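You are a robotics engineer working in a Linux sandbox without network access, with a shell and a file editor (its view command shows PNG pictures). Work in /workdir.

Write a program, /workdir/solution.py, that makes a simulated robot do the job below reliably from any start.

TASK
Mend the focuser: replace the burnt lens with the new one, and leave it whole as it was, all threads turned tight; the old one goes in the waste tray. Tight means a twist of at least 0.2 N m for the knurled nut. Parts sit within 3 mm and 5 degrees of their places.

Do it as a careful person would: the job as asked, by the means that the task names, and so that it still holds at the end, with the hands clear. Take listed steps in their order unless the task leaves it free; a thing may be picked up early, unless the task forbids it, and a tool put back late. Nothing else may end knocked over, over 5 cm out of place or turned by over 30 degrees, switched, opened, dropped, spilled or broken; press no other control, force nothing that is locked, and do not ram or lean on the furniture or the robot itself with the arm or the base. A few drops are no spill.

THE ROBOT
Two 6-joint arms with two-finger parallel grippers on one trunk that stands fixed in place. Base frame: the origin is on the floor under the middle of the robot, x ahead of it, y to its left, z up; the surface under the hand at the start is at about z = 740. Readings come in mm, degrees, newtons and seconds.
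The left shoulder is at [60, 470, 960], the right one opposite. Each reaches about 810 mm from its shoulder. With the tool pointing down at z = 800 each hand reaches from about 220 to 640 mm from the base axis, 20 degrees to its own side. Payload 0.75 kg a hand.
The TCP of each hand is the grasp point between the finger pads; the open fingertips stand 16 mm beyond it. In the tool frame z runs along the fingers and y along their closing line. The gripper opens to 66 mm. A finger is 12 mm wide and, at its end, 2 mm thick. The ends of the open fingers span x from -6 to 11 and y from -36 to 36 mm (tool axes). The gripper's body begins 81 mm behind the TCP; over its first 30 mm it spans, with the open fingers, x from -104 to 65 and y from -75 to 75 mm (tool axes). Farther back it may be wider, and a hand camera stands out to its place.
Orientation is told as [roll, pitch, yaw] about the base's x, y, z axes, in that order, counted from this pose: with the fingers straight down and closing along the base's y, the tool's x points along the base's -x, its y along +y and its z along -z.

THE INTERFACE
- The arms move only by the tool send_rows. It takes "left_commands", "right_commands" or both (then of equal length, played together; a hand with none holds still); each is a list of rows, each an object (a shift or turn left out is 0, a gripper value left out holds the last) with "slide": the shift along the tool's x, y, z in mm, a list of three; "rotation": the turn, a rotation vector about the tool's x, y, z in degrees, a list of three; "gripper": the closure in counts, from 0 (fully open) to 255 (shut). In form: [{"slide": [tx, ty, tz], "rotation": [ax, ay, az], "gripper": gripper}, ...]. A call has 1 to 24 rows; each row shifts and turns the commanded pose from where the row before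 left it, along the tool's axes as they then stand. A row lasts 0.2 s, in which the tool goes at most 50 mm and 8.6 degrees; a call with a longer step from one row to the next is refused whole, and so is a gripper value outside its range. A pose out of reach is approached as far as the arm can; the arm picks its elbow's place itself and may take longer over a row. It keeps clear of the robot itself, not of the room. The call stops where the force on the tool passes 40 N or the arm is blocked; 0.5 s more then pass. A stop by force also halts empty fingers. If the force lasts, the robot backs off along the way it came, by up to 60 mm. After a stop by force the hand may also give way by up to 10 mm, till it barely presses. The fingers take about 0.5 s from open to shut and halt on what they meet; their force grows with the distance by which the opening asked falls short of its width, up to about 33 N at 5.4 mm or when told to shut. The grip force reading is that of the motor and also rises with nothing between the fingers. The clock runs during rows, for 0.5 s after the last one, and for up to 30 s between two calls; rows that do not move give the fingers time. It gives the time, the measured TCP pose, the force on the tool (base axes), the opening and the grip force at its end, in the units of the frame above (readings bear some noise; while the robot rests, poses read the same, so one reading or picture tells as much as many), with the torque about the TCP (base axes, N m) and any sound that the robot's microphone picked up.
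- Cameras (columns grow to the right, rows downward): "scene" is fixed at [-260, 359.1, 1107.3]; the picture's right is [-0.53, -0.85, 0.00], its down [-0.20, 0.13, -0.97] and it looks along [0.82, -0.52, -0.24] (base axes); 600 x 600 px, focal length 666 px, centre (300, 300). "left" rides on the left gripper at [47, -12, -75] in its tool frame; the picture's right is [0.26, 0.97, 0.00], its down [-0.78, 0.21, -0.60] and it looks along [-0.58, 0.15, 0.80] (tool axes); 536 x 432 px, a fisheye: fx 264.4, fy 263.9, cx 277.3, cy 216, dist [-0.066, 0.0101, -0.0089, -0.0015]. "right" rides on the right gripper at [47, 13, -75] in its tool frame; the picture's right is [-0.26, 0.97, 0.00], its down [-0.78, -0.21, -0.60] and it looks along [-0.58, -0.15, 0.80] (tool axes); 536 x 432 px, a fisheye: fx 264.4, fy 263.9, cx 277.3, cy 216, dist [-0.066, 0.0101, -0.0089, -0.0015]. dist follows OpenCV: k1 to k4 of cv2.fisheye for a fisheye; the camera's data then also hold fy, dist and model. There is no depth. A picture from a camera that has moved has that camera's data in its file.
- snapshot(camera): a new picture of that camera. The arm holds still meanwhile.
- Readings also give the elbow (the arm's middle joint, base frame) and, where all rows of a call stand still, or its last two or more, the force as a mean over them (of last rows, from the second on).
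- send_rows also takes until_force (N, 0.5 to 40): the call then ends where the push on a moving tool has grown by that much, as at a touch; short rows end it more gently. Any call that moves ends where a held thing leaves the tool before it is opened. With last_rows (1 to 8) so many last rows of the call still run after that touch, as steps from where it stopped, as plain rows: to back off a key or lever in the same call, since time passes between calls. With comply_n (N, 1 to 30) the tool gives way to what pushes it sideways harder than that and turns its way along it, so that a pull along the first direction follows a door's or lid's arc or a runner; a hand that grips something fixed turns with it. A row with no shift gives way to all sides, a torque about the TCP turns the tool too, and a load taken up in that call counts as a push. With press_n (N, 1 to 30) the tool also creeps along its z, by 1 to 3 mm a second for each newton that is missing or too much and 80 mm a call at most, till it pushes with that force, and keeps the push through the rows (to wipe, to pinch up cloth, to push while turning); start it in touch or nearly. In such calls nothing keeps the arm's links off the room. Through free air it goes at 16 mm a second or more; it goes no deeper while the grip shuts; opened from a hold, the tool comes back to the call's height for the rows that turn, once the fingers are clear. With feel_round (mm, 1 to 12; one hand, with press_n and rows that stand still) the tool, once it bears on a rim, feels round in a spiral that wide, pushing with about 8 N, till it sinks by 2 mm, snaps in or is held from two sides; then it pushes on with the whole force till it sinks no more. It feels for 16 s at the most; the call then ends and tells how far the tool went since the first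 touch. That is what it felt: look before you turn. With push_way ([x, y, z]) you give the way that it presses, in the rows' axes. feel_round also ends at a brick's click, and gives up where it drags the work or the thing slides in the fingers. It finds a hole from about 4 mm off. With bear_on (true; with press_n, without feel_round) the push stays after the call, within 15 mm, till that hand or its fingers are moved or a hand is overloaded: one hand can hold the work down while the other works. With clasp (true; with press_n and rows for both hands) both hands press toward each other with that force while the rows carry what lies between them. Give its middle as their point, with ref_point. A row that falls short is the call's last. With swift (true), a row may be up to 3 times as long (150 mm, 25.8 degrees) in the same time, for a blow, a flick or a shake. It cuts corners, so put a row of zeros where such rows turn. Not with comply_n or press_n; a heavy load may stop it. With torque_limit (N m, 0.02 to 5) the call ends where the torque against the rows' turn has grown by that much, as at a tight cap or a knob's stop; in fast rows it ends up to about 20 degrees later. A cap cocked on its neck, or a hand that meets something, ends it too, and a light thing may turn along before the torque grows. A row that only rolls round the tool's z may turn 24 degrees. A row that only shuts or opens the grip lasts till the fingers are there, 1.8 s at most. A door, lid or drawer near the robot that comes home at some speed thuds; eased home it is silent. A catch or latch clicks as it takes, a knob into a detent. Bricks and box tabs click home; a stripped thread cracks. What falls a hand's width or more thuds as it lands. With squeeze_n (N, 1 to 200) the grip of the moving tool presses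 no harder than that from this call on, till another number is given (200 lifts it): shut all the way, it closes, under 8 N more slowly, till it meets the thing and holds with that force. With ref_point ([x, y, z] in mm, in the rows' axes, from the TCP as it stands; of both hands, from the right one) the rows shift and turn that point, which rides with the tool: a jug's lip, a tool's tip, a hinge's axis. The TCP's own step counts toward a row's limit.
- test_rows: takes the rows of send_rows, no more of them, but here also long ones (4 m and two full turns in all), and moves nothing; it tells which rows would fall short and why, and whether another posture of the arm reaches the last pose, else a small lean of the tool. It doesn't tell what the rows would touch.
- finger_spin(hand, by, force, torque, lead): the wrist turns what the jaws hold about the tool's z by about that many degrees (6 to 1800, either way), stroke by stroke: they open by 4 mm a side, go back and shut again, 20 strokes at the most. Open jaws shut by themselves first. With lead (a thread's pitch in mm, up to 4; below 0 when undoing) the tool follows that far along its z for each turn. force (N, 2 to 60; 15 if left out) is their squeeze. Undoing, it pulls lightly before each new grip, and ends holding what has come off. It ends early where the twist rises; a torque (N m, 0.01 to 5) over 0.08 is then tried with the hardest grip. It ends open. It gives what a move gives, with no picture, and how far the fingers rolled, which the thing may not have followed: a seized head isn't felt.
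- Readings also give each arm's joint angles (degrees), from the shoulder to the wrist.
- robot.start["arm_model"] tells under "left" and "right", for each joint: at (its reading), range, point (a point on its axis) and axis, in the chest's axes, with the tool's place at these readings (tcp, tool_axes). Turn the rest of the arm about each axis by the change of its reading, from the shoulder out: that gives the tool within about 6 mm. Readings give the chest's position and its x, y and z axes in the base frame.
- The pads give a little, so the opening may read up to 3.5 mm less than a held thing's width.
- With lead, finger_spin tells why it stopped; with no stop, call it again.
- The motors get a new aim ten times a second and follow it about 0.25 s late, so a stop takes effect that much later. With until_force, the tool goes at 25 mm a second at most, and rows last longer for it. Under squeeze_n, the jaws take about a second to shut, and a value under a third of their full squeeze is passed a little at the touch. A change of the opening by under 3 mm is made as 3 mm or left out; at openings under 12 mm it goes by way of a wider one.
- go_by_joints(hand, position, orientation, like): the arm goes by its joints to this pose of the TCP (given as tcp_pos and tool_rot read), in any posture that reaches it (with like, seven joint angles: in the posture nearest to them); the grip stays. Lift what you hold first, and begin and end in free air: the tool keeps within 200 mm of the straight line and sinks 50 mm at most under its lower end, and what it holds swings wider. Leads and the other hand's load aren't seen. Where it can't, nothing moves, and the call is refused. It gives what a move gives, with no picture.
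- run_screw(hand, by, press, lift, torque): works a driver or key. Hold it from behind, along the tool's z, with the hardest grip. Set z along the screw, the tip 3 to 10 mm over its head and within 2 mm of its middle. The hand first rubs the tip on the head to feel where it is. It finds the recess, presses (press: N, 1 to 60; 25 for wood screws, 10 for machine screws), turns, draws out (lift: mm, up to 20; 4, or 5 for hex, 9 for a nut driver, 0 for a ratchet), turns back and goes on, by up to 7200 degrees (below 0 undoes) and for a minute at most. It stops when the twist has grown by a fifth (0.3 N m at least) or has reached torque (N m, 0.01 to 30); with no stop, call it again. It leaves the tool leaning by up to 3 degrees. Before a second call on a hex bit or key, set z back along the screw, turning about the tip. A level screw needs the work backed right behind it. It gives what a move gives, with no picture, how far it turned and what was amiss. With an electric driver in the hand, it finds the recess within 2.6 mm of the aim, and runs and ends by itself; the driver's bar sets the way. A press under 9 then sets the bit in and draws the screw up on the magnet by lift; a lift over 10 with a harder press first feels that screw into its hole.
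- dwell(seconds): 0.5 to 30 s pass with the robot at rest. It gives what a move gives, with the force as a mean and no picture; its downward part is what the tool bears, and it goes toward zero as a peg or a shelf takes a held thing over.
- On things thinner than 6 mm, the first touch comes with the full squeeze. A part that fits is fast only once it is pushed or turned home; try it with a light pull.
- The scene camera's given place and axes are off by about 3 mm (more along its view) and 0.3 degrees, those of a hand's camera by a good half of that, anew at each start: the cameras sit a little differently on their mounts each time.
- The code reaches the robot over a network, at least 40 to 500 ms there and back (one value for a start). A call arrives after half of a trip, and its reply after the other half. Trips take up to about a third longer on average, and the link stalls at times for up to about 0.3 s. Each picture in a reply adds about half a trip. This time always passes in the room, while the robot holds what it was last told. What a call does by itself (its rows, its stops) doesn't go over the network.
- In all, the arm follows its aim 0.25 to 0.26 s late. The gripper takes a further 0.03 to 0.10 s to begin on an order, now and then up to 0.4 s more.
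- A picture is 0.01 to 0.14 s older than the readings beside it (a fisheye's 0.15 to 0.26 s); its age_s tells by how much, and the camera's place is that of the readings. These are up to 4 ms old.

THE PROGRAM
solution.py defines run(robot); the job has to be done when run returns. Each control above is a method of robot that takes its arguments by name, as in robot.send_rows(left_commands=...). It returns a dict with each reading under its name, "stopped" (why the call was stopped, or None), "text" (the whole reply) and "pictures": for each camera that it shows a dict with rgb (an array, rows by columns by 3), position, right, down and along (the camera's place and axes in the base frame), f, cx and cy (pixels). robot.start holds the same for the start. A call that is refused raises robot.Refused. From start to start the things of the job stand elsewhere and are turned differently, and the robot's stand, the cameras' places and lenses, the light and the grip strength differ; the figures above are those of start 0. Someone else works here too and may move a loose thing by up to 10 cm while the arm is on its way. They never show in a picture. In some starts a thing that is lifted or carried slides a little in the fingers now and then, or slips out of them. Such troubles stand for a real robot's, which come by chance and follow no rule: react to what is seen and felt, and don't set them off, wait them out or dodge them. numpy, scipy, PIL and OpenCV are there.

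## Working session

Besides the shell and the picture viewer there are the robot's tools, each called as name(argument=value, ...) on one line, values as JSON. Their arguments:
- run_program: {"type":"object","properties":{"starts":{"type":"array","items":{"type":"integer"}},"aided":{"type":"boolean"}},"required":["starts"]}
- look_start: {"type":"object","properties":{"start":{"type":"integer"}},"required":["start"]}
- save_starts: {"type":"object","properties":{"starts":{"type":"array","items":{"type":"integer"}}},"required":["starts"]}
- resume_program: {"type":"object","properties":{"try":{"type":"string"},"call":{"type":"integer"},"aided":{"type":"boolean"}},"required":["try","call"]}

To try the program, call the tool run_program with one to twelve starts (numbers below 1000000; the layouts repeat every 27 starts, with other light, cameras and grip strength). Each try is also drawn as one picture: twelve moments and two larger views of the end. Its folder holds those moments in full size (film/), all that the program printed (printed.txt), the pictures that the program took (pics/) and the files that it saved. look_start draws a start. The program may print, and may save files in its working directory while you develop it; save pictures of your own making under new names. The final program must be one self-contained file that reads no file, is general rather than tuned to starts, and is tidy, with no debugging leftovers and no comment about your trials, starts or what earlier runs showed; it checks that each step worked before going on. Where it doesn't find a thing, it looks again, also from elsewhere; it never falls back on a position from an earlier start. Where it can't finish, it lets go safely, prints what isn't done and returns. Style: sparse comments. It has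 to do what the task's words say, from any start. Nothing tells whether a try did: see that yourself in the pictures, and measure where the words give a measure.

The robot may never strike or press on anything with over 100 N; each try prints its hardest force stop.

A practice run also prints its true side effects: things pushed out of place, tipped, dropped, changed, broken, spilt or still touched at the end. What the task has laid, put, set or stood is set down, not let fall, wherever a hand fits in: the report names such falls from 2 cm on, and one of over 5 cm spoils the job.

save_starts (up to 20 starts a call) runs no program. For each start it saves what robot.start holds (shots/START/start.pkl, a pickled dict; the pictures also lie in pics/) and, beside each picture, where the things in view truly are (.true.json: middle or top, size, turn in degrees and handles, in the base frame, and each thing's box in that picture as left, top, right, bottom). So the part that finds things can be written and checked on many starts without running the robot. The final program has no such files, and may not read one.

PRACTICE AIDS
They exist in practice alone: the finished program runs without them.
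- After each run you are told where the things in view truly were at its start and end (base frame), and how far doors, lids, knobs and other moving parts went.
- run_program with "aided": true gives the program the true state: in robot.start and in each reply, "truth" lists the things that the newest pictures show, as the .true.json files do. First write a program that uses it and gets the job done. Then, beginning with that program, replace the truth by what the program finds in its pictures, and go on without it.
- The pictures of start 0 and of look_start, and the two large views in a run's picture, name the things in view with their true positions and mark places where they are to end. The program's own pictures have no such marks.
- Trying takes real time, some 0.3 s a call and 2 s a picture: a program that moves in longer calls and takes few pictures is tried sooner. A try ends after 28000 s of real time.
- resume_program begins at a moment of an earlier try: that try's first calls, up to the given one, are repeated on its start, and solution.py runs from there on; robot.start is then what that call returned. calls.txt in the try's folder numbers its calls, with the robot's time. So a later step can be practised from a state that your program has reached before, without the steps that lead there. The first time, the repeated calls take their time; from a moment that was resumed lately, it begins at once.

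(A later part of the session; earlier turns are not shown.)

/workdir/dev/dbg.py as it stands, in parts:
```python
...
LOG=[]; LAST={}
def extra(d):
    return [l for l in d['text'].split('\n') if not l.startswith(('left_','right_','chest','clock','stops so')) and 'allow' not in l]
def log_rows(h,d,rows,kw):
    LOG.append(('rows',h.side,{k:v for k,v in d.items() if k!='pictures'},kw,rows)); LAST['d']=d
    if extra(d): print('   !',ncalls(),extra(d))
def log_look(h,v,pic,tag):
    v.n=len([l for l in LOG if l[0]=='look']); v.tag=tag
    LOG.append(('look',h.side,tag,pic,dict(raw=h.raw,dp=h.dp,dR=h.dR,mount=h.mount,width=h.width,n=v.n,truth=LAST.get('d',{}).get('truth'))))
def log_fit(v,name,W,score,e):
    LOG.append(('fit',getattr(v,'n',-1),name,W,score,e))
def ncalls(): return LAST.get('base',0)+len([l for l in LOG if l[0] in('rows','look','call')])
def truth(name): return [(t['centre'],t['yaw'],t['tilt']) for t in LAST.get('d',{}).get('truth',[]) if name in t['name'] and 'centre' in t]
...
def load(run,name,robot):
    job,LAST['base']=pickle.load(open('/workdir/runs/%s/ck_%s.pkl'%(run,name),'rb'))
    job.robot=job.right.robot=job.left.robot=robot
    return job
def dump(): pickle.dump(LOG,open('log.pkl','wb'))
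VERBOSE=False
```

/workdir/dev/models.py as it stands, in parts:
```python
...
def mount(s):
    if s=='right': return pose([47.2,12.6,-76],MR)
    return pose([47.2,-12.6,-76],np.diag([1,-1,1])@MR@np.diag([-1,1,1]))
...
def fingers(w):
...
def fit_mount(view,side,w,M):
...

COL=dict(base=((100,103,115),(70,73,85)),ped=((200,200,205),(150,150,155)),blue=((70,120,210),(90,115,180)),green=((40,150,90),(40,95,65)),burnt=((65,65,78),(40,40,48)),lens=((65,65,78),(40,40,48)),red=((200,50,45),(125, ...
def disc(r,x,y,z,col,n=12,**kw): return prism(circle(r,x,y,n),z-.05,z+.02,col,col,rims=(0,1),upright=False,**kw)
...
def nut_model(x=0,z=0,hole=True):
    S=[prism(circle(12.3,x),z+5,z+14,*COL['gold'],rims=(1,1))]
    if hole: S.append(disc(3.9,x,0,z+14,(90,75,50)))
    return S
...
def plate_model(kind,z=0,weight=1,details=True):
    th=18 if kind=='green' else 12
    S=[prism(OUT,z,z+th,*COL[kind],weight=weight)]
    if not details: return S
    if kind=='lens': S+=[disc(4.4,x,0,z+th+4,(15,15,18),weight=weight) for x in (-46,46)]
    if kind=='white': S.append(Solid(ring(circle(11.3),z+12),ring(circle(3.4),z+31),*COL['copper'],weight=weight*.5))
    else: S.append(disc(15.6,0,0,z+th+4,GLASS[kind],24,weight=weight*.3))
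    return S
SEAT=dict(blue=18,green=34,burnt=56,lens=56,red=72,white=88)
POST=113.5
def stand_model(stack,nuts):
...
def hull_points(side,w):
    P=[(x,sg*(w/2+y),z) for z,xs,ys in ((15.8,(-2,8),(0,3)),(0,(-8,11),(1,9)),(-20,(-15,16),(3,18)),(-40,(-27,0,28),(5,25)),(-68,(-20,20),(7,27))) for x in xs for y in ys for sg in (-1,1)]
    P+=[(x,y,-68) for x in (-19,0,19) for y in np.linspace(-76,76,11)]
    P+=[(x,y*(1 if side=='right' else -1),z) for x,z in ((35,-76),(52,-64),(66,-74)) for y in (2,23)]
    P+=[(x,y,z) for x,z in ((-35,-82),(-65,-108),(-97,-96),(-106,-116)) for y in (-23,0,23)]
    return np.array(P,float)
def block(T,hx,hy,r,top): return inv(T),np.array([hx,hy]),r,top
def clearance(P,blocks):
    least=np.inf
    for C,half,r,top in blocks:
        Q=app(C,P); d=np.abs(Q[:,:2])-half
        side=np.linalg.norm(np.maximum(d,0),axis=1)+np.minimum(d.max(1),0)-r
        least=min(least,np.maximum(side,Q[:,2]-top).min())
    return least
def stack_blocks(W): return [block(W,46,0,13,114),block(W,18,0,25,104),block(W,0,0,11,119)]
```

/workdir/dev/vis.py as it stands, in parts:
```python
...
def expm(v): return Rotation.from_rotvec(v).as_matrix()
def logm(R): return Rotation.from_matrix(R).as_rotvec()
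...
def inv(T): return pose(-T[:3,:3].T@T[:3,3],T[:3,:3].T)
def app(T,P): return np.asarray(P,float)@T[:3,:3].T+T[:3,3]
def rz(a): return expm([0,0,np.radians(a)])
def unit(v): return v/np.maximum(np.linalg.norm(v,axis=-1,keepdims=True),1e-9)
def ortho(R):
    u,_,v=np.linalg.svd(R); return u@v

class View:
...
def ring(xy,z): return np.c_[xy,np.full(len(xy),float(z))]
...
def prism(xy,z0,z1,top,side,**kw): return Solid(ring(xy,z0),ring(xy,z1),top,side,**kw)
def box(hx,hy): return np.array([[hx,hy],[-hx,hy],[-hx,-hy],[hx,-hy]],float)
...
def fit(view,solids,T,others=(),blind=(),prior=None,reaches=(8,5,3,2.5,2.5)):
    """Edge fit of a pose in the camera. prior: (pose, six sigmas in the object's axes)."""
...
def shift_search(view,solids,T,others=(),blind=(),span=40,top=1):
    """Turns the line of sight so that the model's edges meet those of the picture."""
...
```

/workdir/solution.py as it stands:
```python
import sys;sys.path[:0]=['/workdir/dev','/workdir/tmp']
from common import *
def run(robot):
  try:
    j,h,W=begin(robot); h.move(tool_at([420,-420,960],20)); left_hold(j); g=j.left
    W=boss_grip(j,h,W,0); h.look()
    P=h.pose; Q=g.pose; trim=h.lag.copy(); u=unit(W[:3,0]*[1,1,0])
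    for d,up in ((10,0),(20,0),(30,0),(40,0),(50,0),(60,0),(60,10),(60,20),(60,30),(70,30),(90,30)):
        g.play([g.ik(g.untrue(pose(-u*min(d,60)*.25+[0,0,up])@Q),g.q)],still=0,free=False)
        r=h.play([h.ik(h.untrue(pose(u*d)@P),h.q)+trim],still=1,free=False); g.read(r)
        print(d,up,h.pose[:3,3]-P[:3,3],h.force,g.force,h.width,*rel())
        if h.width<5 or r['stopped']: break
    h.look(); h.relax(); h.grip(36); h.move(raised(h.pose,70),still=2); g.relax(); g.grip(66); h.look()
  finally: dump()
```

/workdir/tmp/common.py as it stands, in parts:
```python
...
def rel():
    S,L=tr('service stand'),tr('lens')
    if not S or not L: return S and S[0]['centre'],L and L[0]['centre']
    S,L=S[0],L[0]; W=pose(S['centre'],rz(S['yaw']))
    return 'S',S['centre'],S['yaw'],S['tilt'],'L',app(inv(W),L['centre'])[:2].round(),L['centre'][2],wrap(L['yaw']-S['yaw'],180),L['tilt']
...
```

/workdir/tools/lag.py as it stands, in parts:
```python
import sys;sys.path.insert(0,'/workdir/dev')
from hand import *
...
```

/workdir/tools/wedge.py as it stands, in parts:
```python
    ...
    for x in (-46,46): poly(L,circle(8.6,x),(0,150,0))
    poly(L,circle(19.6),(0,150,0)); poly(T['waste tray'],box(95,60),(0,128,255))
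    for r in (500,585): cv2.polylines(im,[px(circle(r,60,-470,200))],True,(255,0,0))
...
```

```bash
cd /workdir; mkdir -p old; cp dev/*.py old/; cp solution.py tmp/wedge2.py; cat > dev/hand.py <<'E'
from models import *
from dbg import *  #dbg
TOP=740.
TIP=15.85
DOWN=np.diag([-1.,1,-1])
JOINTS=[0,1,3,4,5,6]
# How far each joint trails its aim when it turns down or up its range, in degrees.
TRAIL=np.array([[-.12,-1.8,-.3,-.15,-.3,-.25],[.18,.4,.55,.15,.1,.25]])
LIMITS=np.array([[-170,-95,20,-170,-100,-171],[170,88,165,170,120,171]])
def from_rpy(rpy): return Rotation.from_euler('xyz',rpy,degrees=True).as_matrix()@DOWN
def heading(v): return np.degrees(np.arctan2(v[1],v[0]))
def yaw_of(R): return heading(R[:,0])
def tool_yaw(T): return heading(T[:,1])-90
def wrap(a,period=360): return (a+period/2)%period-period/2
def angle(R): return np.degrees(np.linalg.norm(logm(R)))
def tool_at(p,yaw): return pose(p,rz(yaw)@DOWN)
def raised(T,z): return pose([0,0,z])@T
def level(T): return pose(T[:3,3],expm(np.cross(T[:3,2],[0,0,1]))@T[:3,:3])
def jaw(w): return dict(gripper=float(np.clip(255*(1-w/66),0,255)))
class Trouble(Exception): pass

class Hand:
    def __init__(s,robot,side):
        s.robot,s.side=robot,side
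        m=robot.start['arm_model'][side]; chest=np.array(robot.start['chest position'])
        s.at=np.array(m['at'])[JOINTS]; s.pts=np.array(m['point'])[JOINTS]+[0,0,chest[2]]; s.axes=unit(np.array(m['axis'])[JOINTS])
        s.home=pose(np.array(m['tcp'])+[0,0,chest[2]],ortho(np.array(m['tool_axes']).T))
        s.shoulder=s.pts[1]; s.spin=np.sign(s.axes[5]@s.home[:3,2])
        s.dp,s.dR=np.zeros(3),np.eye(3); s.trail=TRAIL.copy(); s.mount=mount(side)
        s.read(robot.start); s.command=s.raw; s.lag=np.zeros(6)
    def fk(s,q,jac=False):
        T=np.eye(4);P,A=[],[]
        for pt,ax,R in zip(s.pts,s.axes,expm(s.axes*np.radians(q-s.at)[:,None])):
            P.append(app(T,pt));A.append(T[:3,:3]@ax);T=T@pose(pt-R@pt,R)
        T=T@s.home
        if not jac: return T
        return T,np.radians(np.vstack([np.cross(A,T[:3,3]-np.array(P)).T,np.array(A).T]))
    def ik(s,T,q):
        q=np.array(q,float)
        for _ in range(40):
            F,J=s.fk(q,True)
            dq=np.linalg.lstsq(J,np.r_[T[:3,3]-F[:3,3],logm(T[:3,:3]@F[:3,:3].T)],rcond=None)[0]
            q+=dq*min(1,15/max(np.abs(dq).max(),1e-9))
            if np.abs(dq).max()<1e-3: return q
    def read(s,d):
        s.raw=pose(d[s.side+'_tcp_pos'],from_rpy(d[s.side+'_tool_rot']))
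        q=np.array(d[s.side+'_joint angles'])[JOINTS]; fine=s.ik(s.raw,q)
        s.q=fine if fine is not None and np.abs(fine-q).max()<3 else q
        s.width=d[s.side+'_width']; s.force=np.array(d[s.side+'_wrist_force']); s.torque=np.array(d[s.side+'_wrist_torque'])
        return d
    def true(s,T): return pose(T[:3,3]+s.dp,s.dR@T[:3,:3])
    def untrue(s,T): return pose(T[:3,3]-s.dp,s.dR.T@T[:3,:3])
    @property
    def pose(s): return s.true(s.raw)
    def send(s,rows,**kw):
        d=s.read(s.robot.send_rows(**{s.side+'_commands':rows},**kw))
        log_rows(s,d,rows,kw)  #dbg
        for row in rows: s.command=s.command@pose(row.get('slide',[0,0,0]),expm(np.radians(row.get('rotation',[0,0,0]))))
        if d['stopped']: s.command=s.raw
        aim=s.ik(s.command,s.q)
        if aim is not None: s.lag=aim-s.q
        return d
    def play(s,aims,still=1,**kw):
        """Sends joint aims as rows."""
        prev=s.command; rows=[]
        for a in aims:
            T=s.fk(a); D=inv(prev)@T; prev=T
            k=int(max(1,np.ceil(np.linalg.norm(D[:3,3])/45),np.ceil(angle(D[:3,:3])/8)))
            rv=logm(D[:3,:3])/k
            for i in range(k): rows.append(dict(slide=(expm(rv*i).T@D[:3,3]/k).tolist(),rotation=np.degrees(rv).tolist()))
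        rows+=[{}]*still
        for i in range(0,len(rows),24):
            d=s.send(rows[i:i+24],**kw)
            if d['stopped']: break
        return d
    def learn(s,way):
        """Notes how far the joints trailed in a free move; way is -1, 0 or 1 for each."""
        lo,hi=s.trail; off=np.where(way>0,s.lag-hi,np.where(way<0,s.lag-lo,0))*.6
        off=np.clip(off,s.lag-hi,s.lag-lo); new=s.trail+off
        other=int(off[1]<0 if way[1]==0 else way[1]<0)
        new[other,1]=s.trail[other,1]
        new[other,1]=new[1-other,1]+(2*other-1)*np.clip(new[1,1]-new[0,1],1.2,2.8)
        s.trail=new
    def ease(s,lag,dq,soft=.15):
        lo,hi=s.trail
        return np.clip(lag+dq*(hi-lo)/soft,lo,hi)
    def path(s,T,step=25,turn=0):
        A=s.raw; B=s.untrue(T); rv=logm(rz(-turn)@B[:3,:3]@A[:3,:3].T)
        n=int(max(1,np.ceil(np.linalg.norm(B[:3,3]-A[:3,3])/step),np.ceil(max(np.degrees(np.linalg.norm(rv)),abs(turn))/7)))
        qs=[s.q]
        for u in np.arange(1,n+1)/n:
            q=s.ik(pose(A[:3,3]+(B[:3,3]-A[:3,3])*u,rz(turn*u)@expm(rv*u)@A[:3,:3]),qs[-1])
            if q is None or (q<np.minimum(LIMITS[0],qs[-1])).any() or (q>np.maximum(LIMITS[1],qs[-1])).any(): return None
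            qs.append(q)
        return qs
    def move(s,T,step=25,free=True,**kw):
        t=wrap(yaw_of(T[:3,:3]@s.pose[:3,:3].T))
        qs=s.path(T,step,t) or s.path(T,step,t-360*np.sign(t))
        if qs is None: raise Trouble('a place is out of reach')
        lag=s.lag; aims=[]
        for a,b in zip(qs,qs[1:]):
            lag=s.ease(lag,b-a); aims.append(b+lag)
        d=s.play(aims,**kw); last=qs[-1]-qs[max(0,len(qs)-3)]
        if free and not d['stopped']: s.learn(np.sign(last)*(np.abs(last)>.4))
        return d
    def error(s,T):
        return T[:3,3]-s.pose[:3,3],np.degrees(logm(T[:3,:3]@s.pose[:3,:3].T))
    def settle(s,T,side=.5,up=2,turn=.6,tries=6):
        """Creeps up to a pose, sparing the heavy joints a reversal where it can."""
        for i in range(tries+1):
            dp,dr=s.error(T)
            if np.hypot(*dp[:2])<side and abs(dp[2])<up and np.abs(dr).max()<turn: return True
            if i==tries: return False
            W=np.r_[1/side,1/side,1/up,np.full(3,np.degrees(1)/turn)]
            e=np.r_[dp,s.dR.T@np.radians(dr)]*W; J=s.fk(s.q,True)[1]*W[:,None]
            cost=np.array([2,2,2,1,1,1.])
            dq=np.linalg.solve(J.T@J+np.diag(cost**2),J.T@e)
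            for j in (1,2):
                if dq[j]*(s.lag-s.trail.mean(0))[j]<0 and abs(dq[j])<.15: cost[j]=100
            dq=np.linalg.solve(J.T@J+np.diag(cost**2),J.T@e)
            if s.play([s.q+dq+s.lag+(s.ease(s.lag,dq,.1)-s.lag)*.8])['stopped']: return False
            s.learn(np.zeros(6))
    def lower(s,T,step=3.,short=2.5,steer=.5):
        """Feels down the vertical through T. Tells whether it met something above T."""
        def joints(z,q):
            q=s.ik(s.untrue(raised(T,z)),q)
            if q is None: raise Trouble('a place is out of reach')
            return q
        z=s.pose[2,3]-T[2,3]; q=joints(z,s.q); lag=s.lag; trim=np.zeros(6); idle=2.
        while z>.01:
            z=max(z-step,0); goal=joints(z,q); lag=s.ease(lag,goal-q,.1); q=goal; before=s.pose[2,3]
            d=s.play([q+lag+trim]); dp,dr=s.error(raised(T,z)); J=s.fk(q,True)[1]
            if VERBOSE: print('    lower',round(z,1),dp,dr,s.force)  #dbg
            if d['stopped'] or -dp[2]>short+np.clip(idle+2.5-s.force[2],0,2)*3: return True
            if before-s.pose[2,3]>.7*step: idle=min(s.force[2],idle+1)
            if dp[2]>0: z-=dp[2]; trim+=np.linalg.solve(J,[0,0,dp[2],0,0,0]); q=joints(z,q)
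            trim+=steer*np.linalg.solve(J,np.r_[dp[:2],0,np.radians(dr)])
        return False
    def relax(s):
        """Takes the push off without lifting."""
        mid,half=s.trail.mean(0),(s.trail[1]-s.trail[0])/4
        s.play([s.q+np.clip(s.lag,mid-half,mid+half)],still=0)
    def roll_angle(s): return s.q[5]*s.spin
    def roll(s,to,first=(),last=(),rate=23.5,**kw):
        deg=to-s.roll_angle(); n=int(max(1,np.ceil(abs(deg)/rate)))
        return s.send(list(first)+[dict(rotation=[0,0,deg/n])]*n+list(last),**kw)
    def grip(s,width,**kw):
        s.send([jaw(width)],**kw); return s.width
    def look(s,tag=''):
        pic=s.robot.snapshot(camera=s.side)['pictures'][s.side]; v=View(pic)
        v.T=s.pose@s.mount; v.blind=[(fingers(s.width),inv(s.mount))]
        log_look(s,v,pic,tag)  #dbg
        return v
E
python3 - <<'E'
import pickle,numpy as np
d=pickle.load(open('/workdir/shots/7/start.pkl','rb')); print(d['arm_model']['right']['range'],d['arm_model']['right']['at'])
L=[l for l in pickle.load(open('/workdir/runs/016_start1/log.pkl','rb')) if l[0]=='rows' and l[1]=='right']
print(np.array([l[2]['right_joint angles'] for l in L])[::4])
E
grep -h "stopped in" runs/01[0-3]*/printed.txt | cut -c1-260 | sort | uniq -c | sort -rn | head -5
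```

```text
[[-175.0, 175.0], [-104.0, 70.0], [0.0, 0.0], [2.0, 178.0], [-175.0, 175.0], [-105.0, 126.0], [-175.0, 175.0]] [25.06, -5.83, 0.01, 89.74, -0.08, 96.65, 25.0]
[[ 2.49e+01  3.75e+01  0.00e+00  4.67e+01  0.00e+00  9.69e+01  1.00e-01]
 [ 2.84e+01  2.35e+01  0.00e+00  8.23e+01 -1.00e-01  7.33e+01 -1.12e+02]
 [ 9.60e+00  5.88e+01  0.00e+00  5.09e+01  9.20e+00  7.43e+01 -1.33e+01]
 [ 9.80e+00  5.84e+01  0.00e+00  5.14e+01  8.60e+00  7.33e+01 -1.34e+01]
 [ 9.60e+00  5.93e+01  0.00e+00  4.99e+01  9.10e+00  7.43e+01 -1.45e+01]
 [ 7.10e+00  6.22e+01  0.00e+00  4.41e+01  9.90e+00  7.75e+01 -1.73e+01]
 [ 3.10e+00  6.71e+01  0.00e+00  3.44e+01  9.80e+00  8.28e+01 -1.99e+01]]
      1 in [-2.9  0.6 -7.8] roll 148 w 23.1 F [1.4 1.  1.2] [ 0.05  0.01 -0.22] [0. 0. 0. 0. 0. 0.] ['stopped in row 14 (right hand): the torque grew by the amount asked; the commanded pose is now the measured one'] ([447.0, -184.0, 847.0], -120.0, 0) [([483.0, -212.0
      1    ! 231 ['stopped in row 3 (right hand): the force on the tool passed its limit at 40 N (the readings are from after the stop); the commanded pose is now the measured one']
      1    ! 230 ['stopped in row 3 (right hand): the force on the tool passed its limit at 47 N (the readings are from after the stop); the commanded pose is now the measured one']
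      1    ! 229 ['stopped in row 3 (right hand): the force on the tool passed its limit at 43 N (the readings are from after the stop); the commanded pose is now the measured one']
      1    ! 228 ['stopped in row 3 (right hand): the force on the tool passed its limit at 53 N (the readings are from after the stop); the commanded pose is now the measured one']
```

```bash
cd /workdir; python3 - <<'E'
s=open('dev/hand.py').read()
s=s.replace("LIMITS=np.array([[-170,-95,20,-170,-100,-171],[170,88,165,170,120,171]])\n","")
s=s.replace("        s.shoulder=s.pts[1];","        s.limits=np.array(m['range'],float)[JOINTS].T+[[4,4,18,4,4,4],[-4,-1.5,-10,-4,-4,-4]]\n        s.shoulder=s.pts[1];")
s=s.replace("LIMITS[","s.limits[")
s=s.replace("class Trouble(Exception): pass\n","class Trouble(Exception): pass\nclass Dropped(Trouble): pass\n")
s=s.replace("s.command=s.raw; s.lag=np.zeros(6)","s.command=s.raw; s.lag=np.zeros(6); s.holds=None")
s=s.replace("""        if aim is not None: s.lag=aim-s.q
""","""        if aim is not None: s.lag=aim-s.q
        if s.holds and s.width<8: raise Dropped('the %s slipped out of the fingers'%s.holds)
""")
s=s.replace("""    def read(s,d):""","""    def posture(s,T,spare=0):
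        \"\"\"The joint angles for a pose, or None where it is out of reach.\"\"\"
        T=s.untrue(T); wrist=app(T,[0,0,-200])-s.shoulder
        if np.linalg.norm(wrist)>610: return None
        q=np.array([0,35,60,0,85,0.]); q[0]=wrap(heading(wrist)-heading(s.fk(q)[:3,3]-s.shoulder))*np.sign(s.axes[0,2])
        D=s.fk(q)[:3,:3].T@T[:3,:3]; q[5]=s.spin*np.degrees(np.arctan2(D[1,0]-D[0,1],D[0,0]+D[1,1]))
        q=s.ik(T,q); m=spare*np.array([1,.3,1,1,1,1])
        if q is not None and (q>s.limits[0]+m).all() and (q<s.limits[1]-m).all() and q[4]>20: return q
    def read(s,d):""")
s=s.replace("""    def relax(s):""","""    def haul(s,T,step=10.,lead=45.,near=4.):
        \"\"\"Drags what the hand holds over the table to T. Tells whether it got there.\"\"\"
        carrot=pose(np.r_[s.pose[:2,3],T[2,3]],s.pose[:3,:3]); q=s.q; lag=np.clip(s.lag,*s.trail)
        for _ in range(60):
            left=(T[:3,3]-s.pose[:3,3])*[1,1,0]; far=np.linalg.norm(left)
            if far<near: return True
            if np.linalg.norm(carrot[:2,3]-s.pose[:2,3])>lead: break
            share=min(1,step/far)
            carrot=pose(carrot[:3,3]+left*share,expm(logm(T[:3,:3]@carrot[:3,:3].T)*share)@carrot[:3,:3])
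            goal=s.ik(s.untrue(carrot),q)
            if goal is None or (goal<s.limits[0]-2).any() or (goal>s.limits[1]+2).any(): break
            lag=s.ease(lag,goal-q); q=goal
            if s.play([q+lag],still=0)['stopped']: break
        return False
    def relax(s):""")
s=s.replace("""    def grip(s,width,**kw):
""","""    def grip(s,width,**kw):
        if width: s.holds=None
""")
s=s.replace("v.T=s.pose@s.mount; v.blind","v.hand,v.raw=s,s.raw; v.T=s.pose@s.mount; v.blind")
open('dev/hand.py','w').write(s)
s=open('dev/models.py').read()
s+='''def part_blocks(name,W):
    if 'nut' in name: return [block(W,0,0,13,14)]
    return [block(W,46,0,13,16),block(W,18,0,25,16),block(W,0,0,11,31 if name=='white' else 16)]
def part_model(name): return nut_model() if 'nut' in name else plate_model(name)
def tray_model(): return [prism(box(95,60),0,30,*COL['tray'],step=5)]
'''
s=s.replace("steel=((235","tray=((225,125,55),(200,100,40)),steel=((235")
open('dev/models.py','w').write(s)
E
cat > dev/job.py <<'E'
from hand import *
from itertools import product
from scipy.optimize import least_squares

def locate(v,solids,W,sig,span=0,others=(),top=1,hidden=(),name=''):
    """Fits a thing in a view, beginning at the pose W. Gives its pose and the share of its edges found."""
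    C=inv(v.T); T0=C@W; others=[(S,C@P) for S,P in others]; blind=v.blind+[(S,C@P) for S,P in hidden]
    starts=shift_search(v,solids,T0,others,blind,span,top) if span else [T0]
    if span: starts=[pose(T[:3,3],T0[:3,:3]) if sig[3]<.03 else T for T in starts]
    T,score,e=max((fit(v,solids,T,others,blind,(T0,sig),(10,6,4,3,2.5) if span>15 else (6,4,3,2.5)) for T in starts),key=lambda r:r[1])
    log_fit(v,name,v.T@T,score,e); W1=v.T@T; VERBOSE and print('  see',getattr(v,'n',-1),name,round(score,2),W1[:3,3],round(yaw_of(W1),1),'tilt',np.degrees(W1[:2,2]),'moved',W1[:3,3]-W[:3,3])  #dbg
    return v.T@T,score

def pinch(p,yaw=0,lean=0,tip=0,pad=3):
    """The tool with its fingertips at p, leaning about its closing line and tipped across it."""
    return pose(p,rz(yaw)@DOWN@expm([np.radians(tip),0,0])@expm([0,-np.radians(lean),0]))@pose([-pad,0,-TIP])
def plate_grasps(lean=0): return [pinch([3*np.tan(np.radians(lean))*c,0,3+abs(lean)/20],90-90*c,lean) for c in (1,-1)]
def gap(A,B): return np.linalg.norm(A[:2,3]-B[:2,3])
def on_table(W): return pose([W[0,3],W[1,3],TOP],rz(yaw_of(W)))

class Job:
    def __init__(s,robot):
        s.robot=robot; s.right,s.left=Hand(robot,'right'),Hand(robot,'left')
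        s.stack=['blue','green','burnt','red','white']; s.nuts={-1:0,1:0}; s.loose={}; s.views=[]
        s.stand=s.tray=None
    def stand_solids(s): return stand_model(s.stack,s.nuts)
    def blocks(s,*skip):
        out=[b for name,W in s.loose.items() if name not in skip for b in part_blocks(name,W)]
        if 'stand' not in skip: out+=stack_blocks(s.stand)+[block(s.stand,85,60,0,15)]
        if 'tray' not in skip: out.append(block(s.tray,95,60,0,30))
        return out
    def fits(s,h,G,width,skip=(),room=8,spare=4,rise=70):
        """The joint angles for a grasp that the hand can reach from above without touching anything."""
        if clearance(app(G,hull_points(h.side,width)),s.blocks(*skip))>room and h.posture(raised(G,rise),spare) is not None:
            return h.posture(G,spare)
    def choose(s,h,W,grasps,width,skip=(),**kw):
        found=[(abs(q[5]),i) for i,g in enumerate(grasps) for q in [s.fits(h,W@g,width,skip,**kw)] if q is not None]
        return grasps[min(found)[1]] if found else None
    def travel(s,h,T,high=TOP+165):
        here=h.pose
        if gap(T,here)>25 or angle(T[:3,:3]@here[:3,:3].T)>25:
            if here[2,3]<high-5: h.move(s.within(h,raised(here,high-here[2,3])),still=0)
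            if T[2,3]<high-5: h.move(s.within(h,raised(T,high-T[2,3])),step=40,still=0)
        h.move(T,still=2)
    def within(s,h,T,most=592):
        """Draws a pose toward the shoulder until the arm reaches it."""
        d=app(T,[0,0,-200])-h.shoulder; r=np.hypot(*d[:2]); limit=np.sqrt(most**2-d[2]**2)
        return pose(np.r_[d[:2]/r*min(0,limit-r),0])@T
    def ahead(s,h,W): return heading(W[:3,3]-h.shoulder)

    def check_mount(s,h,v):
        M,share=fit_mount(v,h.side,h.width,h.mount)
        if share>.3: h.mount=M
        v.T=h.pose@h.mount; v.blind=[(fingers(h.width),inv(h.mount))]
    def calibrate(s):
        """Views of the stand from several sides tell how the right hand truly lies against its readings."""
        h=s.right; S=s.stand_solids(); seen=[]; ahead=s.ahead(h,s.stand); h.grip(66)
        for turn,back,z in ((0,20,260),(-115,40,185),(0,60,175),(115,40,185)):
            p=s.stand[:3,3]-back*rz(ahead)[:,0]; p[2]=TOP+z
            s.travel(h,s.within(h,tool_at(p,ahead+turn)@pose([-30,0,0]))); v=h.look(); s.views.append(v)
            if not seen: s.check_mount(h,v)
            W,score=locate(v,S,s.stand,[30,30,30,.2,.2,.2],40,name='stand')
            if score>.4: seen.append((h.raw,inv(v.T)@W)); s.stand=W
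        if len(seen)<3: return False
        def model(x):
            pivot=pose([0,0,TIP]); M=pivot@pose(R=expm([x[3],x[4],0]))@inv(pivot)@h.mount
            return [pose(raw[:3,3]+[0,0,x[5]],expm(x[:3])@raw[:3,:3])@M@T for raw,T in seen],M,pose(x[6:9],expm([x[9],x[10],0])@rz(x[11]))
        def residual(x,firm):
            Ws,M,W=model(x); D=[pose([0,0,-60])@inv(W)@V@pose([0,0,60]) for V in Ws]
            return np.concatenate([np.r_[d[:3,3]/.7,logm(d[:3,:3])/.003] for d in D]+[x[3:5]/.005,x[:3]/.05,x[5:6]/3,firm*np.r_[x[8]-TOP,x[9:11]*300]])
        for firm in (0,10):
            r=least_squares(residual,np.r_[np.zeros(6),s.stand[:3,3],0,0,yaw_of(s.stand)],x_scale=[.01]*5+[1]*4+[.01,.01,1],args=(firm,)); x=r.x
            if np.hypot(*x[9:11])>.025: break
        note('calibrated',np.degrees(x[:5]),x[5:9],np.degrees(x[9:11]),round(x[11],1),round(r.cost,1))  #dbg
        if r.cost>200: return False
        h.dR,h.dp=expm(x[:3]),np.array([0,0,x[5]]); _,h.mount,s.stand=model(x)
        return True
    def align(s,h,solids,W,others=()):
        """Corrects a hand's readings by one view of a thing whose pose is known."""
        v=h.look(); s.check_mount(h,v)
        seen,score=locate(v,solids,W,[30,30,20,.06,.06,.06],40,others,3,name='align')
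        if score<.5 or angle(seen[:3,:3].T@W[:3,:3])>10: return False
        P=W@inv(seen)@h.pose; h.dR=P[:3,:3]@h.raw[:3,:3].T; h.dp=P[:3,3]-h.raw[:3,3]
        note('aligned',round(score,2),h.dp,np.degrees(logm(h.dR)))  #dbg
        return True
    def see_stand(s,v,span=12,sig=(4,4,.7,.004,.004,.05),hidden=()):
        W,score=locate(v,s.stand_solids(),level(s.stand),sig,span,hidden=hidden,name='stand')
        if score>.35: s.stand=W
        return score>.35
    def visit_stand(s,h,T):
        """Goes to a pose over the stand, given in the stand's axes, and finds the stand anew from there."""
        for _ in range(3):
            s.travel(h,s.within(h,s.stand@T)); v=h.look()
            if s.see_stand(v,20,(10,10,1.5,.006,.006,.1)): return
            s.find_stand()
        raise Trouble('the stand is lost from sight')
    def find_stand(s): raise Trouble('the stand is lost from sight')
    def find_part(s,h,name): raise Trouble('the %s is lost from sight'%name)
    def see_part(s,h,name,span):
        W=s.loose[name]; v=h.look(); turn=1e-4 if 'nut' in name else span/100
        W,score=locate(v,part_model(name),level(W),[span,span,2.5,.01,.01,turn],span,top=2,hidden=[(s.stand_solids(),s.stand)],name=name)
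        if score>.45: s.loose[name]=level(W)
        return score>.45
    def in_hand(s,h,v,held):
        W,score=locate(v,part_model(h.holds),h.pose@held,[4,2,3,.03,.1,.03] if 'nut' not in h.holds else [3,1,2,.02,.05,1e-4],12,top=2,name='held')
        return inv(h.pose)@W if score>.4 else held

    def spot(s,name,wanted=lambda W:True):
        """A free place on the table for a part, near the stand and within easy reach of the right hand."""
        h=s.right; nut='nut' in name; blocks=s.blocks(name)
        half=(38,38) if nut else (72,56)
        body=ring(np.array(list(product(np.linspace(-1,1,9),np.linspace(-1,1,7))))*half,0)
        places=[(x,y) for x in range(240,600,15) for y in range(-480,120,15) if 300<np.hypot(x-h.shoulder[0],y-h.shoulder[1])<545]
        places.sort(key=lambda p:np.hypot(*(p-s.stand[:2,3]))+.3*max(0,np.hypot(*(p-h.shoulder[:2]))-480))
        for (x,y),turn in product(places,(0,) if nut else (0,-45,45,90)):
            W=pose([x,y,TOP]); W[:3,:3]=rz(s.ahead(h,W)+turn); G=W@plate_grasps()[0]
            if clearance(app(W,body),blocks)>6 and s.is_clear(W,G,nut) and s.fits(h,G,66,(name,),20,8) is not None and wanted(W): return W
        raise Trouble('there is no room on the table for the '+name)
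    def is_clear(s,W,G,nut): return W[0,3]>285 and W[1,3]>-400
    def pick(s,h,name,grasps):
        """Takes a part from the table. Gives its pose in the hand."""
        nut='nut' in name; opening=44 if nut else 66
        for _ in range(5):
            W=s.loose[name]
            if nut: W=s.loose[name]=pose(W[:3,3],rz(s.ahead(h,W)))
            g=s.choose(h,W,grasps,opening,(name,),room=4,spare=0)
            if g is None: return None
            h.grip(opening); s.travel(h,raised(W@g,65))
            if not s.see_part(h,name,30): s.find_part(h,name); continue
            if gap(W,s.loose[name])>20: continue
            h.move(raised(s.loose[name]@g,22),step=12,still=2)
            if not s.see_part(h,name,10): s.find_part(h,name); continue
            G=s.loose[name]@g; h.move(raised(G,9),step=6); h.settle(raised(G,8),.7 if nut else 1.2,3,1)
            h.lower(G,step=4)
            if h.error(G)[0][2]>-5 and abs(h.grip(0)-(23.5 if nut else 47.5))<3.5:
                note('picked',name,h.error(G)[0],h.width)  #dbg
                held=inv(h.pose)@s.loose.pop(name); h.holds=name
                h.move(raised(h.pose,30),step=10,still=2)
                return s.in_hand(h,h.look(),held)
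            note('missed',name,h.error(G)[0],h.width)  #dbg
            if h.width>8: h.grip(opening)
            h.move(raised(h.pose,40))
        raise Trouble('the %s could not be picked up'%name)
    def put(s,h,held,W):
        name=h.holds; s.travel(h,raised(W@inv(held),40)); held=s.in_hand(h,h.look(),held)
        G=W@inv(held); h.move(raised(G,12),step=10); h.lower(raised(G,-12))
        note('put',name,h.error(G)[0],h.force)  #dbg
        s.loose[name]=on_table(h.pose@held); h.relax(); h.grip(h.width+12); h.move(raised(h.pose,45),step=12)

    def nut_pose(s,x,rise): return s.stand@pose([46*x,0,100+rise])
    def over_nut(s,h,x,roll):
        yaw=s.ahead(h,s.nut_pose(x,0))-roll
        return pinch([46*x,0,145],yaw-yaw_of(s.stand),pad=0)
    def take_nut(s,h,x):
        """Sees how high the nut stands and shuts the fingers on it, with the wrist's axis through it."""
        v=h.look()
        if not s.see_stand(v): raise Trouble('the stand is lost from sight')
        N,score=locate(v,nut_model(hole=s.nuts[x]>2),s.nut_pose(x,s.nuts[x]),[.4,.4,1.5,1e-4,1e-4,1e-4],name='nut')
        s.nuts[x]=float(np.clip((inv(s.stand)@N)[2,3]-100,0,9))
        G=pinch(app(N,[0,0,max(5,8.5-s.nuts[x])]),tool_yaw(h.pose),pad=0); h.settle(G,.45,1.5,.7)
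        e=h.error(G)[0]; h.grip(0)
        note('  take',e,h.width,'rise',round(s.nuts[x],1),round(score,2),[t[0][2] for t in truth('nut')],quiet=True)  #dbg
        return abs(h.width-23.2)<2.5
    def regrip(s,h,x,roll):
        for _ in range(3):
            h.grip(34); h.roll(roll,last=[{},{}],torque_limit=.15)
            if s.take_nut(h,x): return
        raise Trouble('a nut could not be gripped')
    def undo_nut(s,x):
        if x not in s.nuts: return
        h=s.right; name='nut %d'%x; spot=s.spot(name); h.grip(36); s.visit_stand(h,s.over_nut(h,x,160))
        h.move(pinch(app(s.nut_pose(x,0),[0,0,12]),tool_yaw(h.pose),pad=0),step=10); turned=0
        for stroke in range(16):
            s.regrip(h,x,160); seen=s.nuts[x]; start=h.roll_angle()
            h.roll(-160); turned+=start-h.roll_angle(); s.nuts[x]=min(7.6,seen+1.1)
            if turned<2400 or seen<5.5: continue
            P=h.pose; held=inv(P)@s.nut_pose(x,7.5); h.move(raised(P,14),step=4,free=False)
            note('nut lift',stroke,h.pose[:3,3]-P[:3,3],h.force,h.width)  #dbg
            if h.pose[2,3]-P[2,3]>7 and h.width>20:
                del s.nuts[x]; h.holds=name; h.move(raised(P,35))
                return s.put(h,held,pose(spot[:3,3],rz(yaw_of(spot)-wrap(tool_yaw(P)-yaw_of(s.stand)))))
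            h.grip(34); h.move(P,step=4)
        raise Trouble('a nut does not come off')
    def slip_on(s,h,held,seat,depth):
        """Brings the held part's holes over the posts and lowers it till the posts are depth deep in them."""
        solids=part_model(h.holds); seat=seat.copy(); seat[2,3]=POST
        s.travel(h,raised(s.stand@seat@inv(held),25))
        held=s.in_hand(h,h.look(),held); h.move(raised(s.stand@seat@inv(held),8),step=6,still=2)
        for dx,dy in [(0,0)]*3+[(1.2*np.cos(a),1.2*np.sin(a)) for a in np.arange(9)*2.4]:
            v=h.look(); held=s.in_hand(h,v,held)
            s.see_stand(v,0,(1,1,.5,.002,.002,.008),[(solids,h.pose@held)])
            G=pose([dx,dy,0])@s.stand@seat@inv(held); h.settle(raised(G,4),.4,2,.5); e=h.error(G)
            h.lower(raised(G,-depth-2),2.5,2.,.3); sunk=h.error(G)[0][2]
            note('slip on',h.holds,*e,'sunk',round(sunk,1),h.error(G)[0][:2],h.force,held[:3,3])  #dbg
            if sunk>depth-2.5: return held
            h.move(raised(G,7),step=4,still=2)
        raise Trouble('the %s does not go onto the posts'%h.holds)
    def do_nut(s,x):
        h=s.right; name='nut %d'%x
        if x not in s.nuts:
            h.grip(36); over=s.over_nut(h,x,-160); s.visit_stand(h,over)
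            held=s.pick(h,name,[pinch([0,0,5],yaw,pad=0) for yaw in (0,60,-60,120,-120)])
            if held is None: raise Trouble('a nut lies out of reach')
            held=s.slip_on(h,held,pose([46*x,0,0],rz(yaw_of(over@held))),6)
            s.nuts[x]=7.5; h.holds=None; h.roll(160); s.nuts[x]=7.
        for stroke in range(16):
            s.regrip(h,x,-160); seen=s.nuts[x]; start=h.roll_angle()
            d=h.roll(160,rate=23.5 if seen>2 else 12,torque_limit=.2); turned=h.roll_angle()-start
            s.nuts[x]=max(0,seen-turned/288); note('  turned',round(turned),h.torque,quiet=not d['stopped'])  #dbg
            if d['stopped'] and s.nuts[x]<1.5 and s.tighten(h): break
        else: raise Trouble('a nut does not turn tight')
        h.grip(36); h.move(raised(h.pose,40)); s.nuts[x]=0
    def tighten(s,h):
        twist=[]
        for _ in range(5):
            if h.roll_angle()>165: break
            h.send([dict(rotation=[0,0,3]),{},{}]); twist.append(h.torque[2])
            if twist[-1]>.33: break
        note('tighten',np.array(twist),round(h.roll_angle()))  #dbg
        return bool(twist) and max(twist)>.27

    def take_off(s,kind,wanted=lambda W:True):
        if kind not in s.stack: return
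        h=s.right; spot=s.spot(kind,wanted); seat=pose([0,0,SEAT[kind]])
        g=s.choose(h,s.stand@seat,plate_grasps(),66,('stand',),spare=0)
        if g is None: raise Trouble('the stand is out of reach')
        for _ in range(3):
            h.grip(66); s.visit_stand(h,pose([0,0,135])@g)
            h.move(raised(s.stand@seat@g,8),step=12,still=2); s.see_stand(h.look())
            G=s.stand@seat@g; h.settle(G,.5,1.5,.6)
            if abs(h.grip(0)-47.5)<3: break
        else: raise Trouble('the %s plate could not be gripped'%kind)
        P=h.pose; held=inv(P)@s.stand@seat; s.stack.remove(kind); h.holds=kind
        for z in np.arange(14,POST-SEAT[kind]+22,14):
            h.move(raised(P,z),step=5,still=0)
            note('  lift',h.pose[:3,3]-P[:3,3],h.force,quiet=True)  #dbg
        if h.pose[2,3]-P[2,3]<POST-SEAT[kind]+3: raise Trouble('the %s plate sticks on the posts'%kind)
        s.put(h,held,spot@plate_grasps()[0]@inv(g))
    def put_on(s,kind):
        if kind in s.stack: return
        h=s.right; seat=pose([0,0,SEAT[kind]]); g=s.choose(h,s.stand@seat,plate_grasps(),66,('stand',),spare=0)
        if g is None: raise Trouble('the stand is out of reach')
        h.grip(66); s.visit_stand(h,pose([0,0,150])@g); s.visit_stand(h,pose([0,0,120])@g)
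        held=s.pick(h,kind,plate_grasps())
        if held is None: raise Trouble('the %s lies out of reach'%kind)
        seat=seat@pose(R=rz(180*round(yaw_of(g@held)/180)))
        held=s.slip_on(h,held,seat,9)
        G=s.stand@seat@inv(held); G[:2,3]=h.pose[:2,3]; h.lower(raised(G,-8),4,3,.15); short=-h.error(G)[0][2]
        note('seated',kind,h.error(G),h.force)  #dbg
        h.relax(); h.grip(62); s.stack.append(kind); h.move(pose([0,0,135-SEAT[kind]])@G,step=12)
E
cat >> dev/dbg.py <<'E'
NOTES=open('notes.txt','w') if os.path.basename(os.getcwd())!='workdir' else None
def note(*a,quiet=False):
    a=('%d/%d'%(ncalls(),len([l for l in LOG if l[0]=='look'])),)+a
    if NOTES: print(*a,file=NOTES,flush=True)
    else: print(*a)
E
python3 - <<'E'
s=open('/workdir/dev/dbg.py').read()
s=s.replace("if extra(d): print('   !',ncalls(),extra(d))","if extra(d): note('   !',[e[:110] for e in extra(d)])")
s=s.replace("VERBOSE=False","VERBOSE=True")
open('/workdir/dev/dbg.py','w').write(s)
for f in ('hand','job'):
    s=open('/workdir/dev/%s.py'%f).read()
    s=s.replace("if VERBOSE: print('    lower'","note('    lower'").replace("VERBOSE and print('  see',getattr(v,'n',-1),","note('    see',")
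    open('/workdir/dev/%s.py'%f,'w').write(s)
E
cat > solution.py <<'E'
import sys;sys.path[:0]=['/workdir/dev']
from job import *
def run(robot):
  try:
    j=Job(robot); h=j.right
    T={t['name']:t for t in robot.start['truth'] if 'centre' in t}
    P=lambda n:pose(T[n]['centre'][:2]+[740],rz(T[n]['yaw']))
    j.stand=P('service stand'); j.tray=P('waste tray'); j.loose['lens']=P('lens')
    j.left.move(tool_at([300,350,1030],0))
    j.calibrate()
    for x in (-1,1): j.undo_nut(x)
    for k in ('white','red','burnt'): j.take_off(k)
    for k in ('lens','red','white'): j.put_on(k)
    for x in (-1,1): j.do_nut(x)
  finally: dump()
E
cat > tools/n.sh <<'E'
#!/bin/bash
# usage: n.sh run [indent]  notes up to an indent level
for d in /workdir/runs/$1*; do echo "== $d"; grep -vE "^[0-9/]+ {${2:-3},}[a-z]" $d/notes.txt | cut -c1-${3:-190}; done
E
chmod +x tools/n.sh; python3 - <<'E'
import sys;sys.path[:0]=['/workdir/dev']
from job import *
class R: pass
r=R(); r.start=pickle.load(open('/workdir/shots/4/start.pkl','rb')); j=Job(r)
for h,y in ((j.right,-200),(j.left,200)):
  for yaw in (0,100,-130): q=h.posture(tool_at([450,y,800],yaw)); print(q,q[5]*h.spin,j.ahead(h,pose([450,y,0]))-yaw)
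E
```

```text
[34.68 36.22 87.66  0.03 56.15 34.62] 34.62441864455663 34.69515353123397
[ 34.7   36.23  87.66  -0.05  56.14 -65.32] -65.31615581770893 -65.30484646876603
[ 34.69  36.21  87.69   0.01  56.05 164.64] 164.64226994590723 164.69515353123398
[34.7  36.22 87.66  0.03 56.15 34.63] -34.62656575981967 -34.69515353123397
[ 34.69  36.21  87.68   0.04  56.07 134.61] -134.6110774349915 -134.69515353123398
[ 34.7   36.2   87.7   -0.05  56.09 -95.32] 95.3248450820699 95.30484646876603
```

run_program(starts=[4,23], aided=true)

```text
start 4: the program crashed; ended at 755 s after 590 calls; force stops 0; side effects: lh nut0 is still touched; picture: runs/021_start4/film.png
truly, at the start (base frame, mm): service stand middle [468.0, -157.0, 797.0], turned -120.0 degrees; collimator middle [468.0, -157.0, 766.0], turned -120.0 degrees; spacer block middle [468.0, -157.0, 785.0], turned -120.0 degrees; lens middle [438.0, -326.0, 748.0], turned -88.0 degrees; cover glass middle [468.0, -157.0, 820.0], turned -120.0 degrees; nozzle plate middle [468.0, -157.0, 843.0], turned -120.0 degrees; knurled nut middle [491.0, -117.0, 847.0], turned -120.0 degrees; knurled nut middle [445.0, -197.0, 847.0], turned -120.0 degrees; burnt lens middle [468.0, -157.0, 804.0], turned -120.0 degrees; waste tray top [510.0, 180.0, 744.0], turned -90.0 degrees; cylinder barrel middle [245.0, 240.0, 765.0], turned -81.0 degrees; waste tray middle [510.0, 180.0, 755.0], turned -90.0 degrees
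truly, at the end (base frame, mm): service stand middle [468.0, -156.0, 797.0], turned -120.0 degrees; collimator middle [468.0, -156.0, 766.0], turned -120.0 degrees; spacer block middle [468.0, -156.0, 785.0], turned -120.0 degrees; lens middle [468.0, -156.0, 804.0], turned -119.0 degrees; cover glass middle [467.0, -156.0, 820.0], turned -120.0 degrees; nozzle plate middle [468.0, -156.0, 843.0], turned 60.0 degrees; knurled nut middle [490.0, -116.0, 847.0], turned -153.0 degrees; knurled nut middle [540.0, -271.0, 747.0], turned 108.0 degrees; burnt lens middle [348.0, -19.0, 748.0], turned -166.0 degrees; waste tray top [510.0, 180.0, 744.0], turned -90.0 degrees; leaflet middle [766.0, -104.0, 873.0], turned -73.0 degrees; cylinder barrel middle [245.0, 240.0, 765.0], turned -81.0 degrees; waste tray middle [510.0, 180.0, 755.0], turned -90.0 degrees
Traceback (most recent call last):
  File "solution.py", line 14, in run
    for x in (-1,1): j.do_nut(x)
                     ~~~~~~~~^^^
  File "/workdir/dev/job.py", line 208, in do_nut
    d=h.roll(160,rate=23.5 if seen>2 else 12,torque_limit=.2); turned=h.roll_angle()-start
  File "/workdir/dev/hand.py", line 170, in roll
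    return s.send(list(first)+[dict(rotation=[0,0,deg/n])]*n+list(last),**kw)
           ~~~~~~^^^^^^^^^^^^^^^^^^^^^^^^^^^^^^^^^^^^^^^^^^^^^^^^^^^^^^^^^^^^
  File "/workdir/dev/hand.py", line 65, in send
    d=s.read(s.robot.send_rows(**{s.side+'_commands':rows},**kw))
             ~~~~~~~~~~~~~~~~~^^^^^^^^^^^^^^^^^^^^^^^^^^^^^^^^^^
Refused: the rows must be a list of 1 to 24 entries

start 23: the program crashed; ended at 305 s after 191 calls; force stops 0; side effects: none; picture: runs/021_start23/film.png
truly, at the start (base frame, mm): service stand middle [463.0, -232.0, 797.0], turned -74.0 degrees; collimator middle [463.0, -232.0, 766.0], turned -74.0 degrees; spacer block middle [463.0, -232.0, 785.0], turned -74.0 degrees; lens middle [584.0, -411.0, 748.0], turned -86.0 degrees; cover glass middle [463.0, -232.0, 820.0], turned -74.0 degrees; nozzle plate middle [463.0, -232.0, 843.0], turned -74.0 degrees; knurled nut middle [451.0, -188.0, 847.0], turned -74.0 degrees; knurled nut middle [476.0, -277.0, 847.0], turned -74.0 degrees; burnt lens middle [463.0, -232.0, 804.0], turned -74.0 degrees; waste tray top [510.0, 180.0, 744.0], turned -90.0 degrees; waste tray middle [510.0, 180.0, 755.0], turned -90.0 degrees; cylinder barrel middle [245.0, 240.0, 765.0], turned -81.0 degrees
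truly, at the end (base frame, mm): service stand middle [463.0, -232.0, 797.0], turned -74.0 degrees; collimator middle [463.0, -232.0, 766.0], turned -74.0 degrees; spacer block middle [463.0, -232.0, 785.0], turned -74.0 degrees; lens middle [584.0, -411.0, 748.0], turned -86.0 degrees; cover glass middle [463.0, -232.0, 820.0], turned -74.0 degrees; nozzle plate middle [454.0, -375.0, 755.0], turned -161.0 degrees; knurled nut middle [331.0, -214.0, 747.0], turned 179.0 degrees; knurled nut middle [345.0, -332.0, 747.0], turned 159.0 degrees; burnt lens middle [463.0, -232.0, 804.0], turned -74.0 degrees; waste tray top [510.0, 180.0, 744.0], turned -90.0 degrees; cylinder barrel middle [245.0, 240.0, 765.0], turned -81.0 degrees; waste tray middle [510.0, 180.0, 755.0], turned -90.0 degrees
Traceback (most recent call last):
  File "solution.py", line 12, in run
    for k in ('white','red','burnt'): j.take_off(k)
                                      ~~~~~~~~~~^^^
  File "/workdir/dev/job.py", line 238, in take_off
    s.put(h,held,spot@plate_grasps()[0]@inv(g))
    ~~~~~^^^^^^^^^^^^^^^^^^^^^^^^^^^^^^^^^^^^^^
  File "/workdir/dev/job.py", line 145, in put
    name=h.holds; s.travel(h,raised(W@inv(held),40)); held=s.in_hand(h,h.look(),held)
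                  ~~~~~~~~^^^^^^^^^^^^^^^^^^^^^^^^^^
  File "/workdir/dev/job.py", line 44, in travel
    h.move(T,still=2)
    ~~~~~~^^^^^^^^^^^
  File "/workdir/dev/hand.py", line 113, in move
    d=s.play(aims,**kw); last=qs[-1]-qs[max(0,len(qs)-3)]
  File "/workdir/dev/hand.py", line 83, in play
    d=s.send(rows[i:i+24],**kw)
  File "/workdir/dev/hand.py", line 71, in send
    if s.holds and s.width<8: raise Dropped('the %s slipped out of the fingers'%s.holds)
                              ^^^^^^^^^^^^^^^^^^^^^^^^^^^^^^^^^^^^^^^^^^^^^^^^^^^^^^^^^^
hand.Dropped: the white slipped out of the fingers
```

```bash
cd /workdir; tools/n.sh 021
```

```text
== /workdir/runs/021_start23
10/4 calibrated [-1.09  0.78 -1.08  0.01  0.17] [  -0.22  462.49 -229.9   740.  ] [-0.  0.] -74.6 5.4
75/13 nut lift 7 [-0.6 -0.5 12.7] [-1.3 -0.7 -4. ] 23.5
84/14 put nut -1 [-1.21 -0.05 -2.97] [ 0.6 -0.3 13.1]
159/23 nut lift 7 [ 0.6 -0.2 15.1] [-0.1  0.1 -4.6] 23.0
169/24 put nut 1 [-1.43 -0.5   1.38] [-1.6 -0.7 13.2]
191/26    ! ['stopped in row 7 (right hand): the held thing left the tool; the commanded pose is now the measured one']
== /workdir/runs/021_start4
10/4 calibrated [-1.26  0.45 -2.71  0.12  0.27] [   0.05  466.63 -153.79  740.  ] [0. 0.] -119.9 7.6
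86/13 nut lift 7 [ 1.   1.1 14.8] [-1.2 -0.8 -3.1] 22.9
96/14 put nut -1 [0.81 0.91 0.92] [-3.5 -4.4  7.3]
181/23 nut lift 7 [ 0.   0.3 13.9] [-0.2 -0.4 -3.2] 23.4
191/24 put nut 1 [-1.02 -0.6   1.15] [-11.3  -4.    6.6]
221/27 put white [0.29 0.24 0.47] [-5.  -3.9 14.7]
248/30 put red [-0.56 -0.58  1.29] [-5.8 -5.7 19.7]
280/33 put burnt [ 0.15 -0.41  0.56] [-2.7 -3.5  8.8]
301/37 picked lens [-0.65 -1.01 -1.1 ] 47.3
319/40 slip on lens [-0.38  0.26 -1.73] [ 0.07 -0.1  -0.1 ] sunk 9.0 [ 0.92 -0.04] [-1.2 -1.9  0.2] [ 3.69 -0.23 20.2 ]
332/40 seated lens (array([-1.7 , -0.3 ,  0.97]), array([-0.45,  0.21, -0.01])) [0.4 0.4 5.8]
351/44 picked red [-0.57  0.1   0.51] 47.3
364/47 slip on red [-0.15  0.34 -5.22] [ 0.02 -0.25 -0.41] sunk 10.5 [-0.15  0.94] [1.  1.8 0.6] [ 3.55 -0.19 18.94]
366/47 seated red (array([  0.4 ,  -0.2 , -24.02]), array([-0.18, -0.01, -0.11])) [ 1.2  1.7 15.4]
386/51 picked white [-0.42 -1.24 -0.72] 47.4
404/54 slip on white [-0.59 -0.92 -3.51] [-0.36  0.44 -0.02] sunk 1.4 [1.01 0.38] [-7.3 -4.8  7. ] [ 2.77 -0.2  19.24]
412/55 slip on white [-0.23  0.   -2.89] [ 0.12  0.05 -0.15] sunk 1.9 [-0.43 -0.1 ] [ 4.5  3.4 14.6] [ 2.73 -0.19 19.38]
421/56 slip on white [-0.06 -0.17 -3.55] [ 0.    0.31 -0.22] sunk 1.8 [-0.06 -1.17] [ 1.7  1.1 13. ] [ 2.67 -0.22 19.31]
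431/57 slip on white [ 0.65  1.4  -3.74] [ 0.53 -0.39 -0.09] sunk 0.9 [ 0.15 -0.6 ] [-2.6 -3.   5.9] [ 2.61 -0.19 19.26]
442/58 slip on white [ 0.14  0.59 -3.5 ] [ 0.19  0.11 -0.28] sunk 1.8 [-0.16 -0.31] [ 5.   1.5 13.6] [ 2.62 -0.18 19.23]
453/59 slip on white [-1.46 -0.21 -5.28] [-0.04  0.05  0.19] sunk 0.9 [-1.66 -0.61] [ 4.4  4.1 13. ] [ 2.58 -0.19 19.16]
462/60 slip on white [-0.26  0.28 -4.26] [-0.11  0.28  0.  ] sunk 1.2 [-0.06  0.38] [-7.4 -5.9  4.2] [ 2.51 -0.2  19.15]
473/61 slip on white [-0.65 -1.33 -5.71] [-0.11  0.21 -0.01] sunk 1.2 [-0.15  0.17] [1.7 0.9 5. ] [ 2.49 -0.21 19.12]
487/62 slip on white [-0.82 -0.3  -3.28] [-0.13  0.2   0.07] sunk 10.3 [ 0.68 -0.8 ] [0.1 0.3 0.7] [ 2.42 -0.21 19.14]
490/62 seated white (array([-0.6 , -0.3 , -7.38]), array([ 0.06, -0.27, -0.21])) [-1.   0.8 14. ]
510/65 picked nut -1 [-0.55 -1.69 -0.4 ] 23.0
522/68 slip on nut -1 [ 0.14  0.09 -3.23] [ 0.2  -0.08 -0.03] sunk 7.4 [-0.26  0.39] [ 3.8  3.7 10.2] [ 1.05 -0.54 21.4 ]
```

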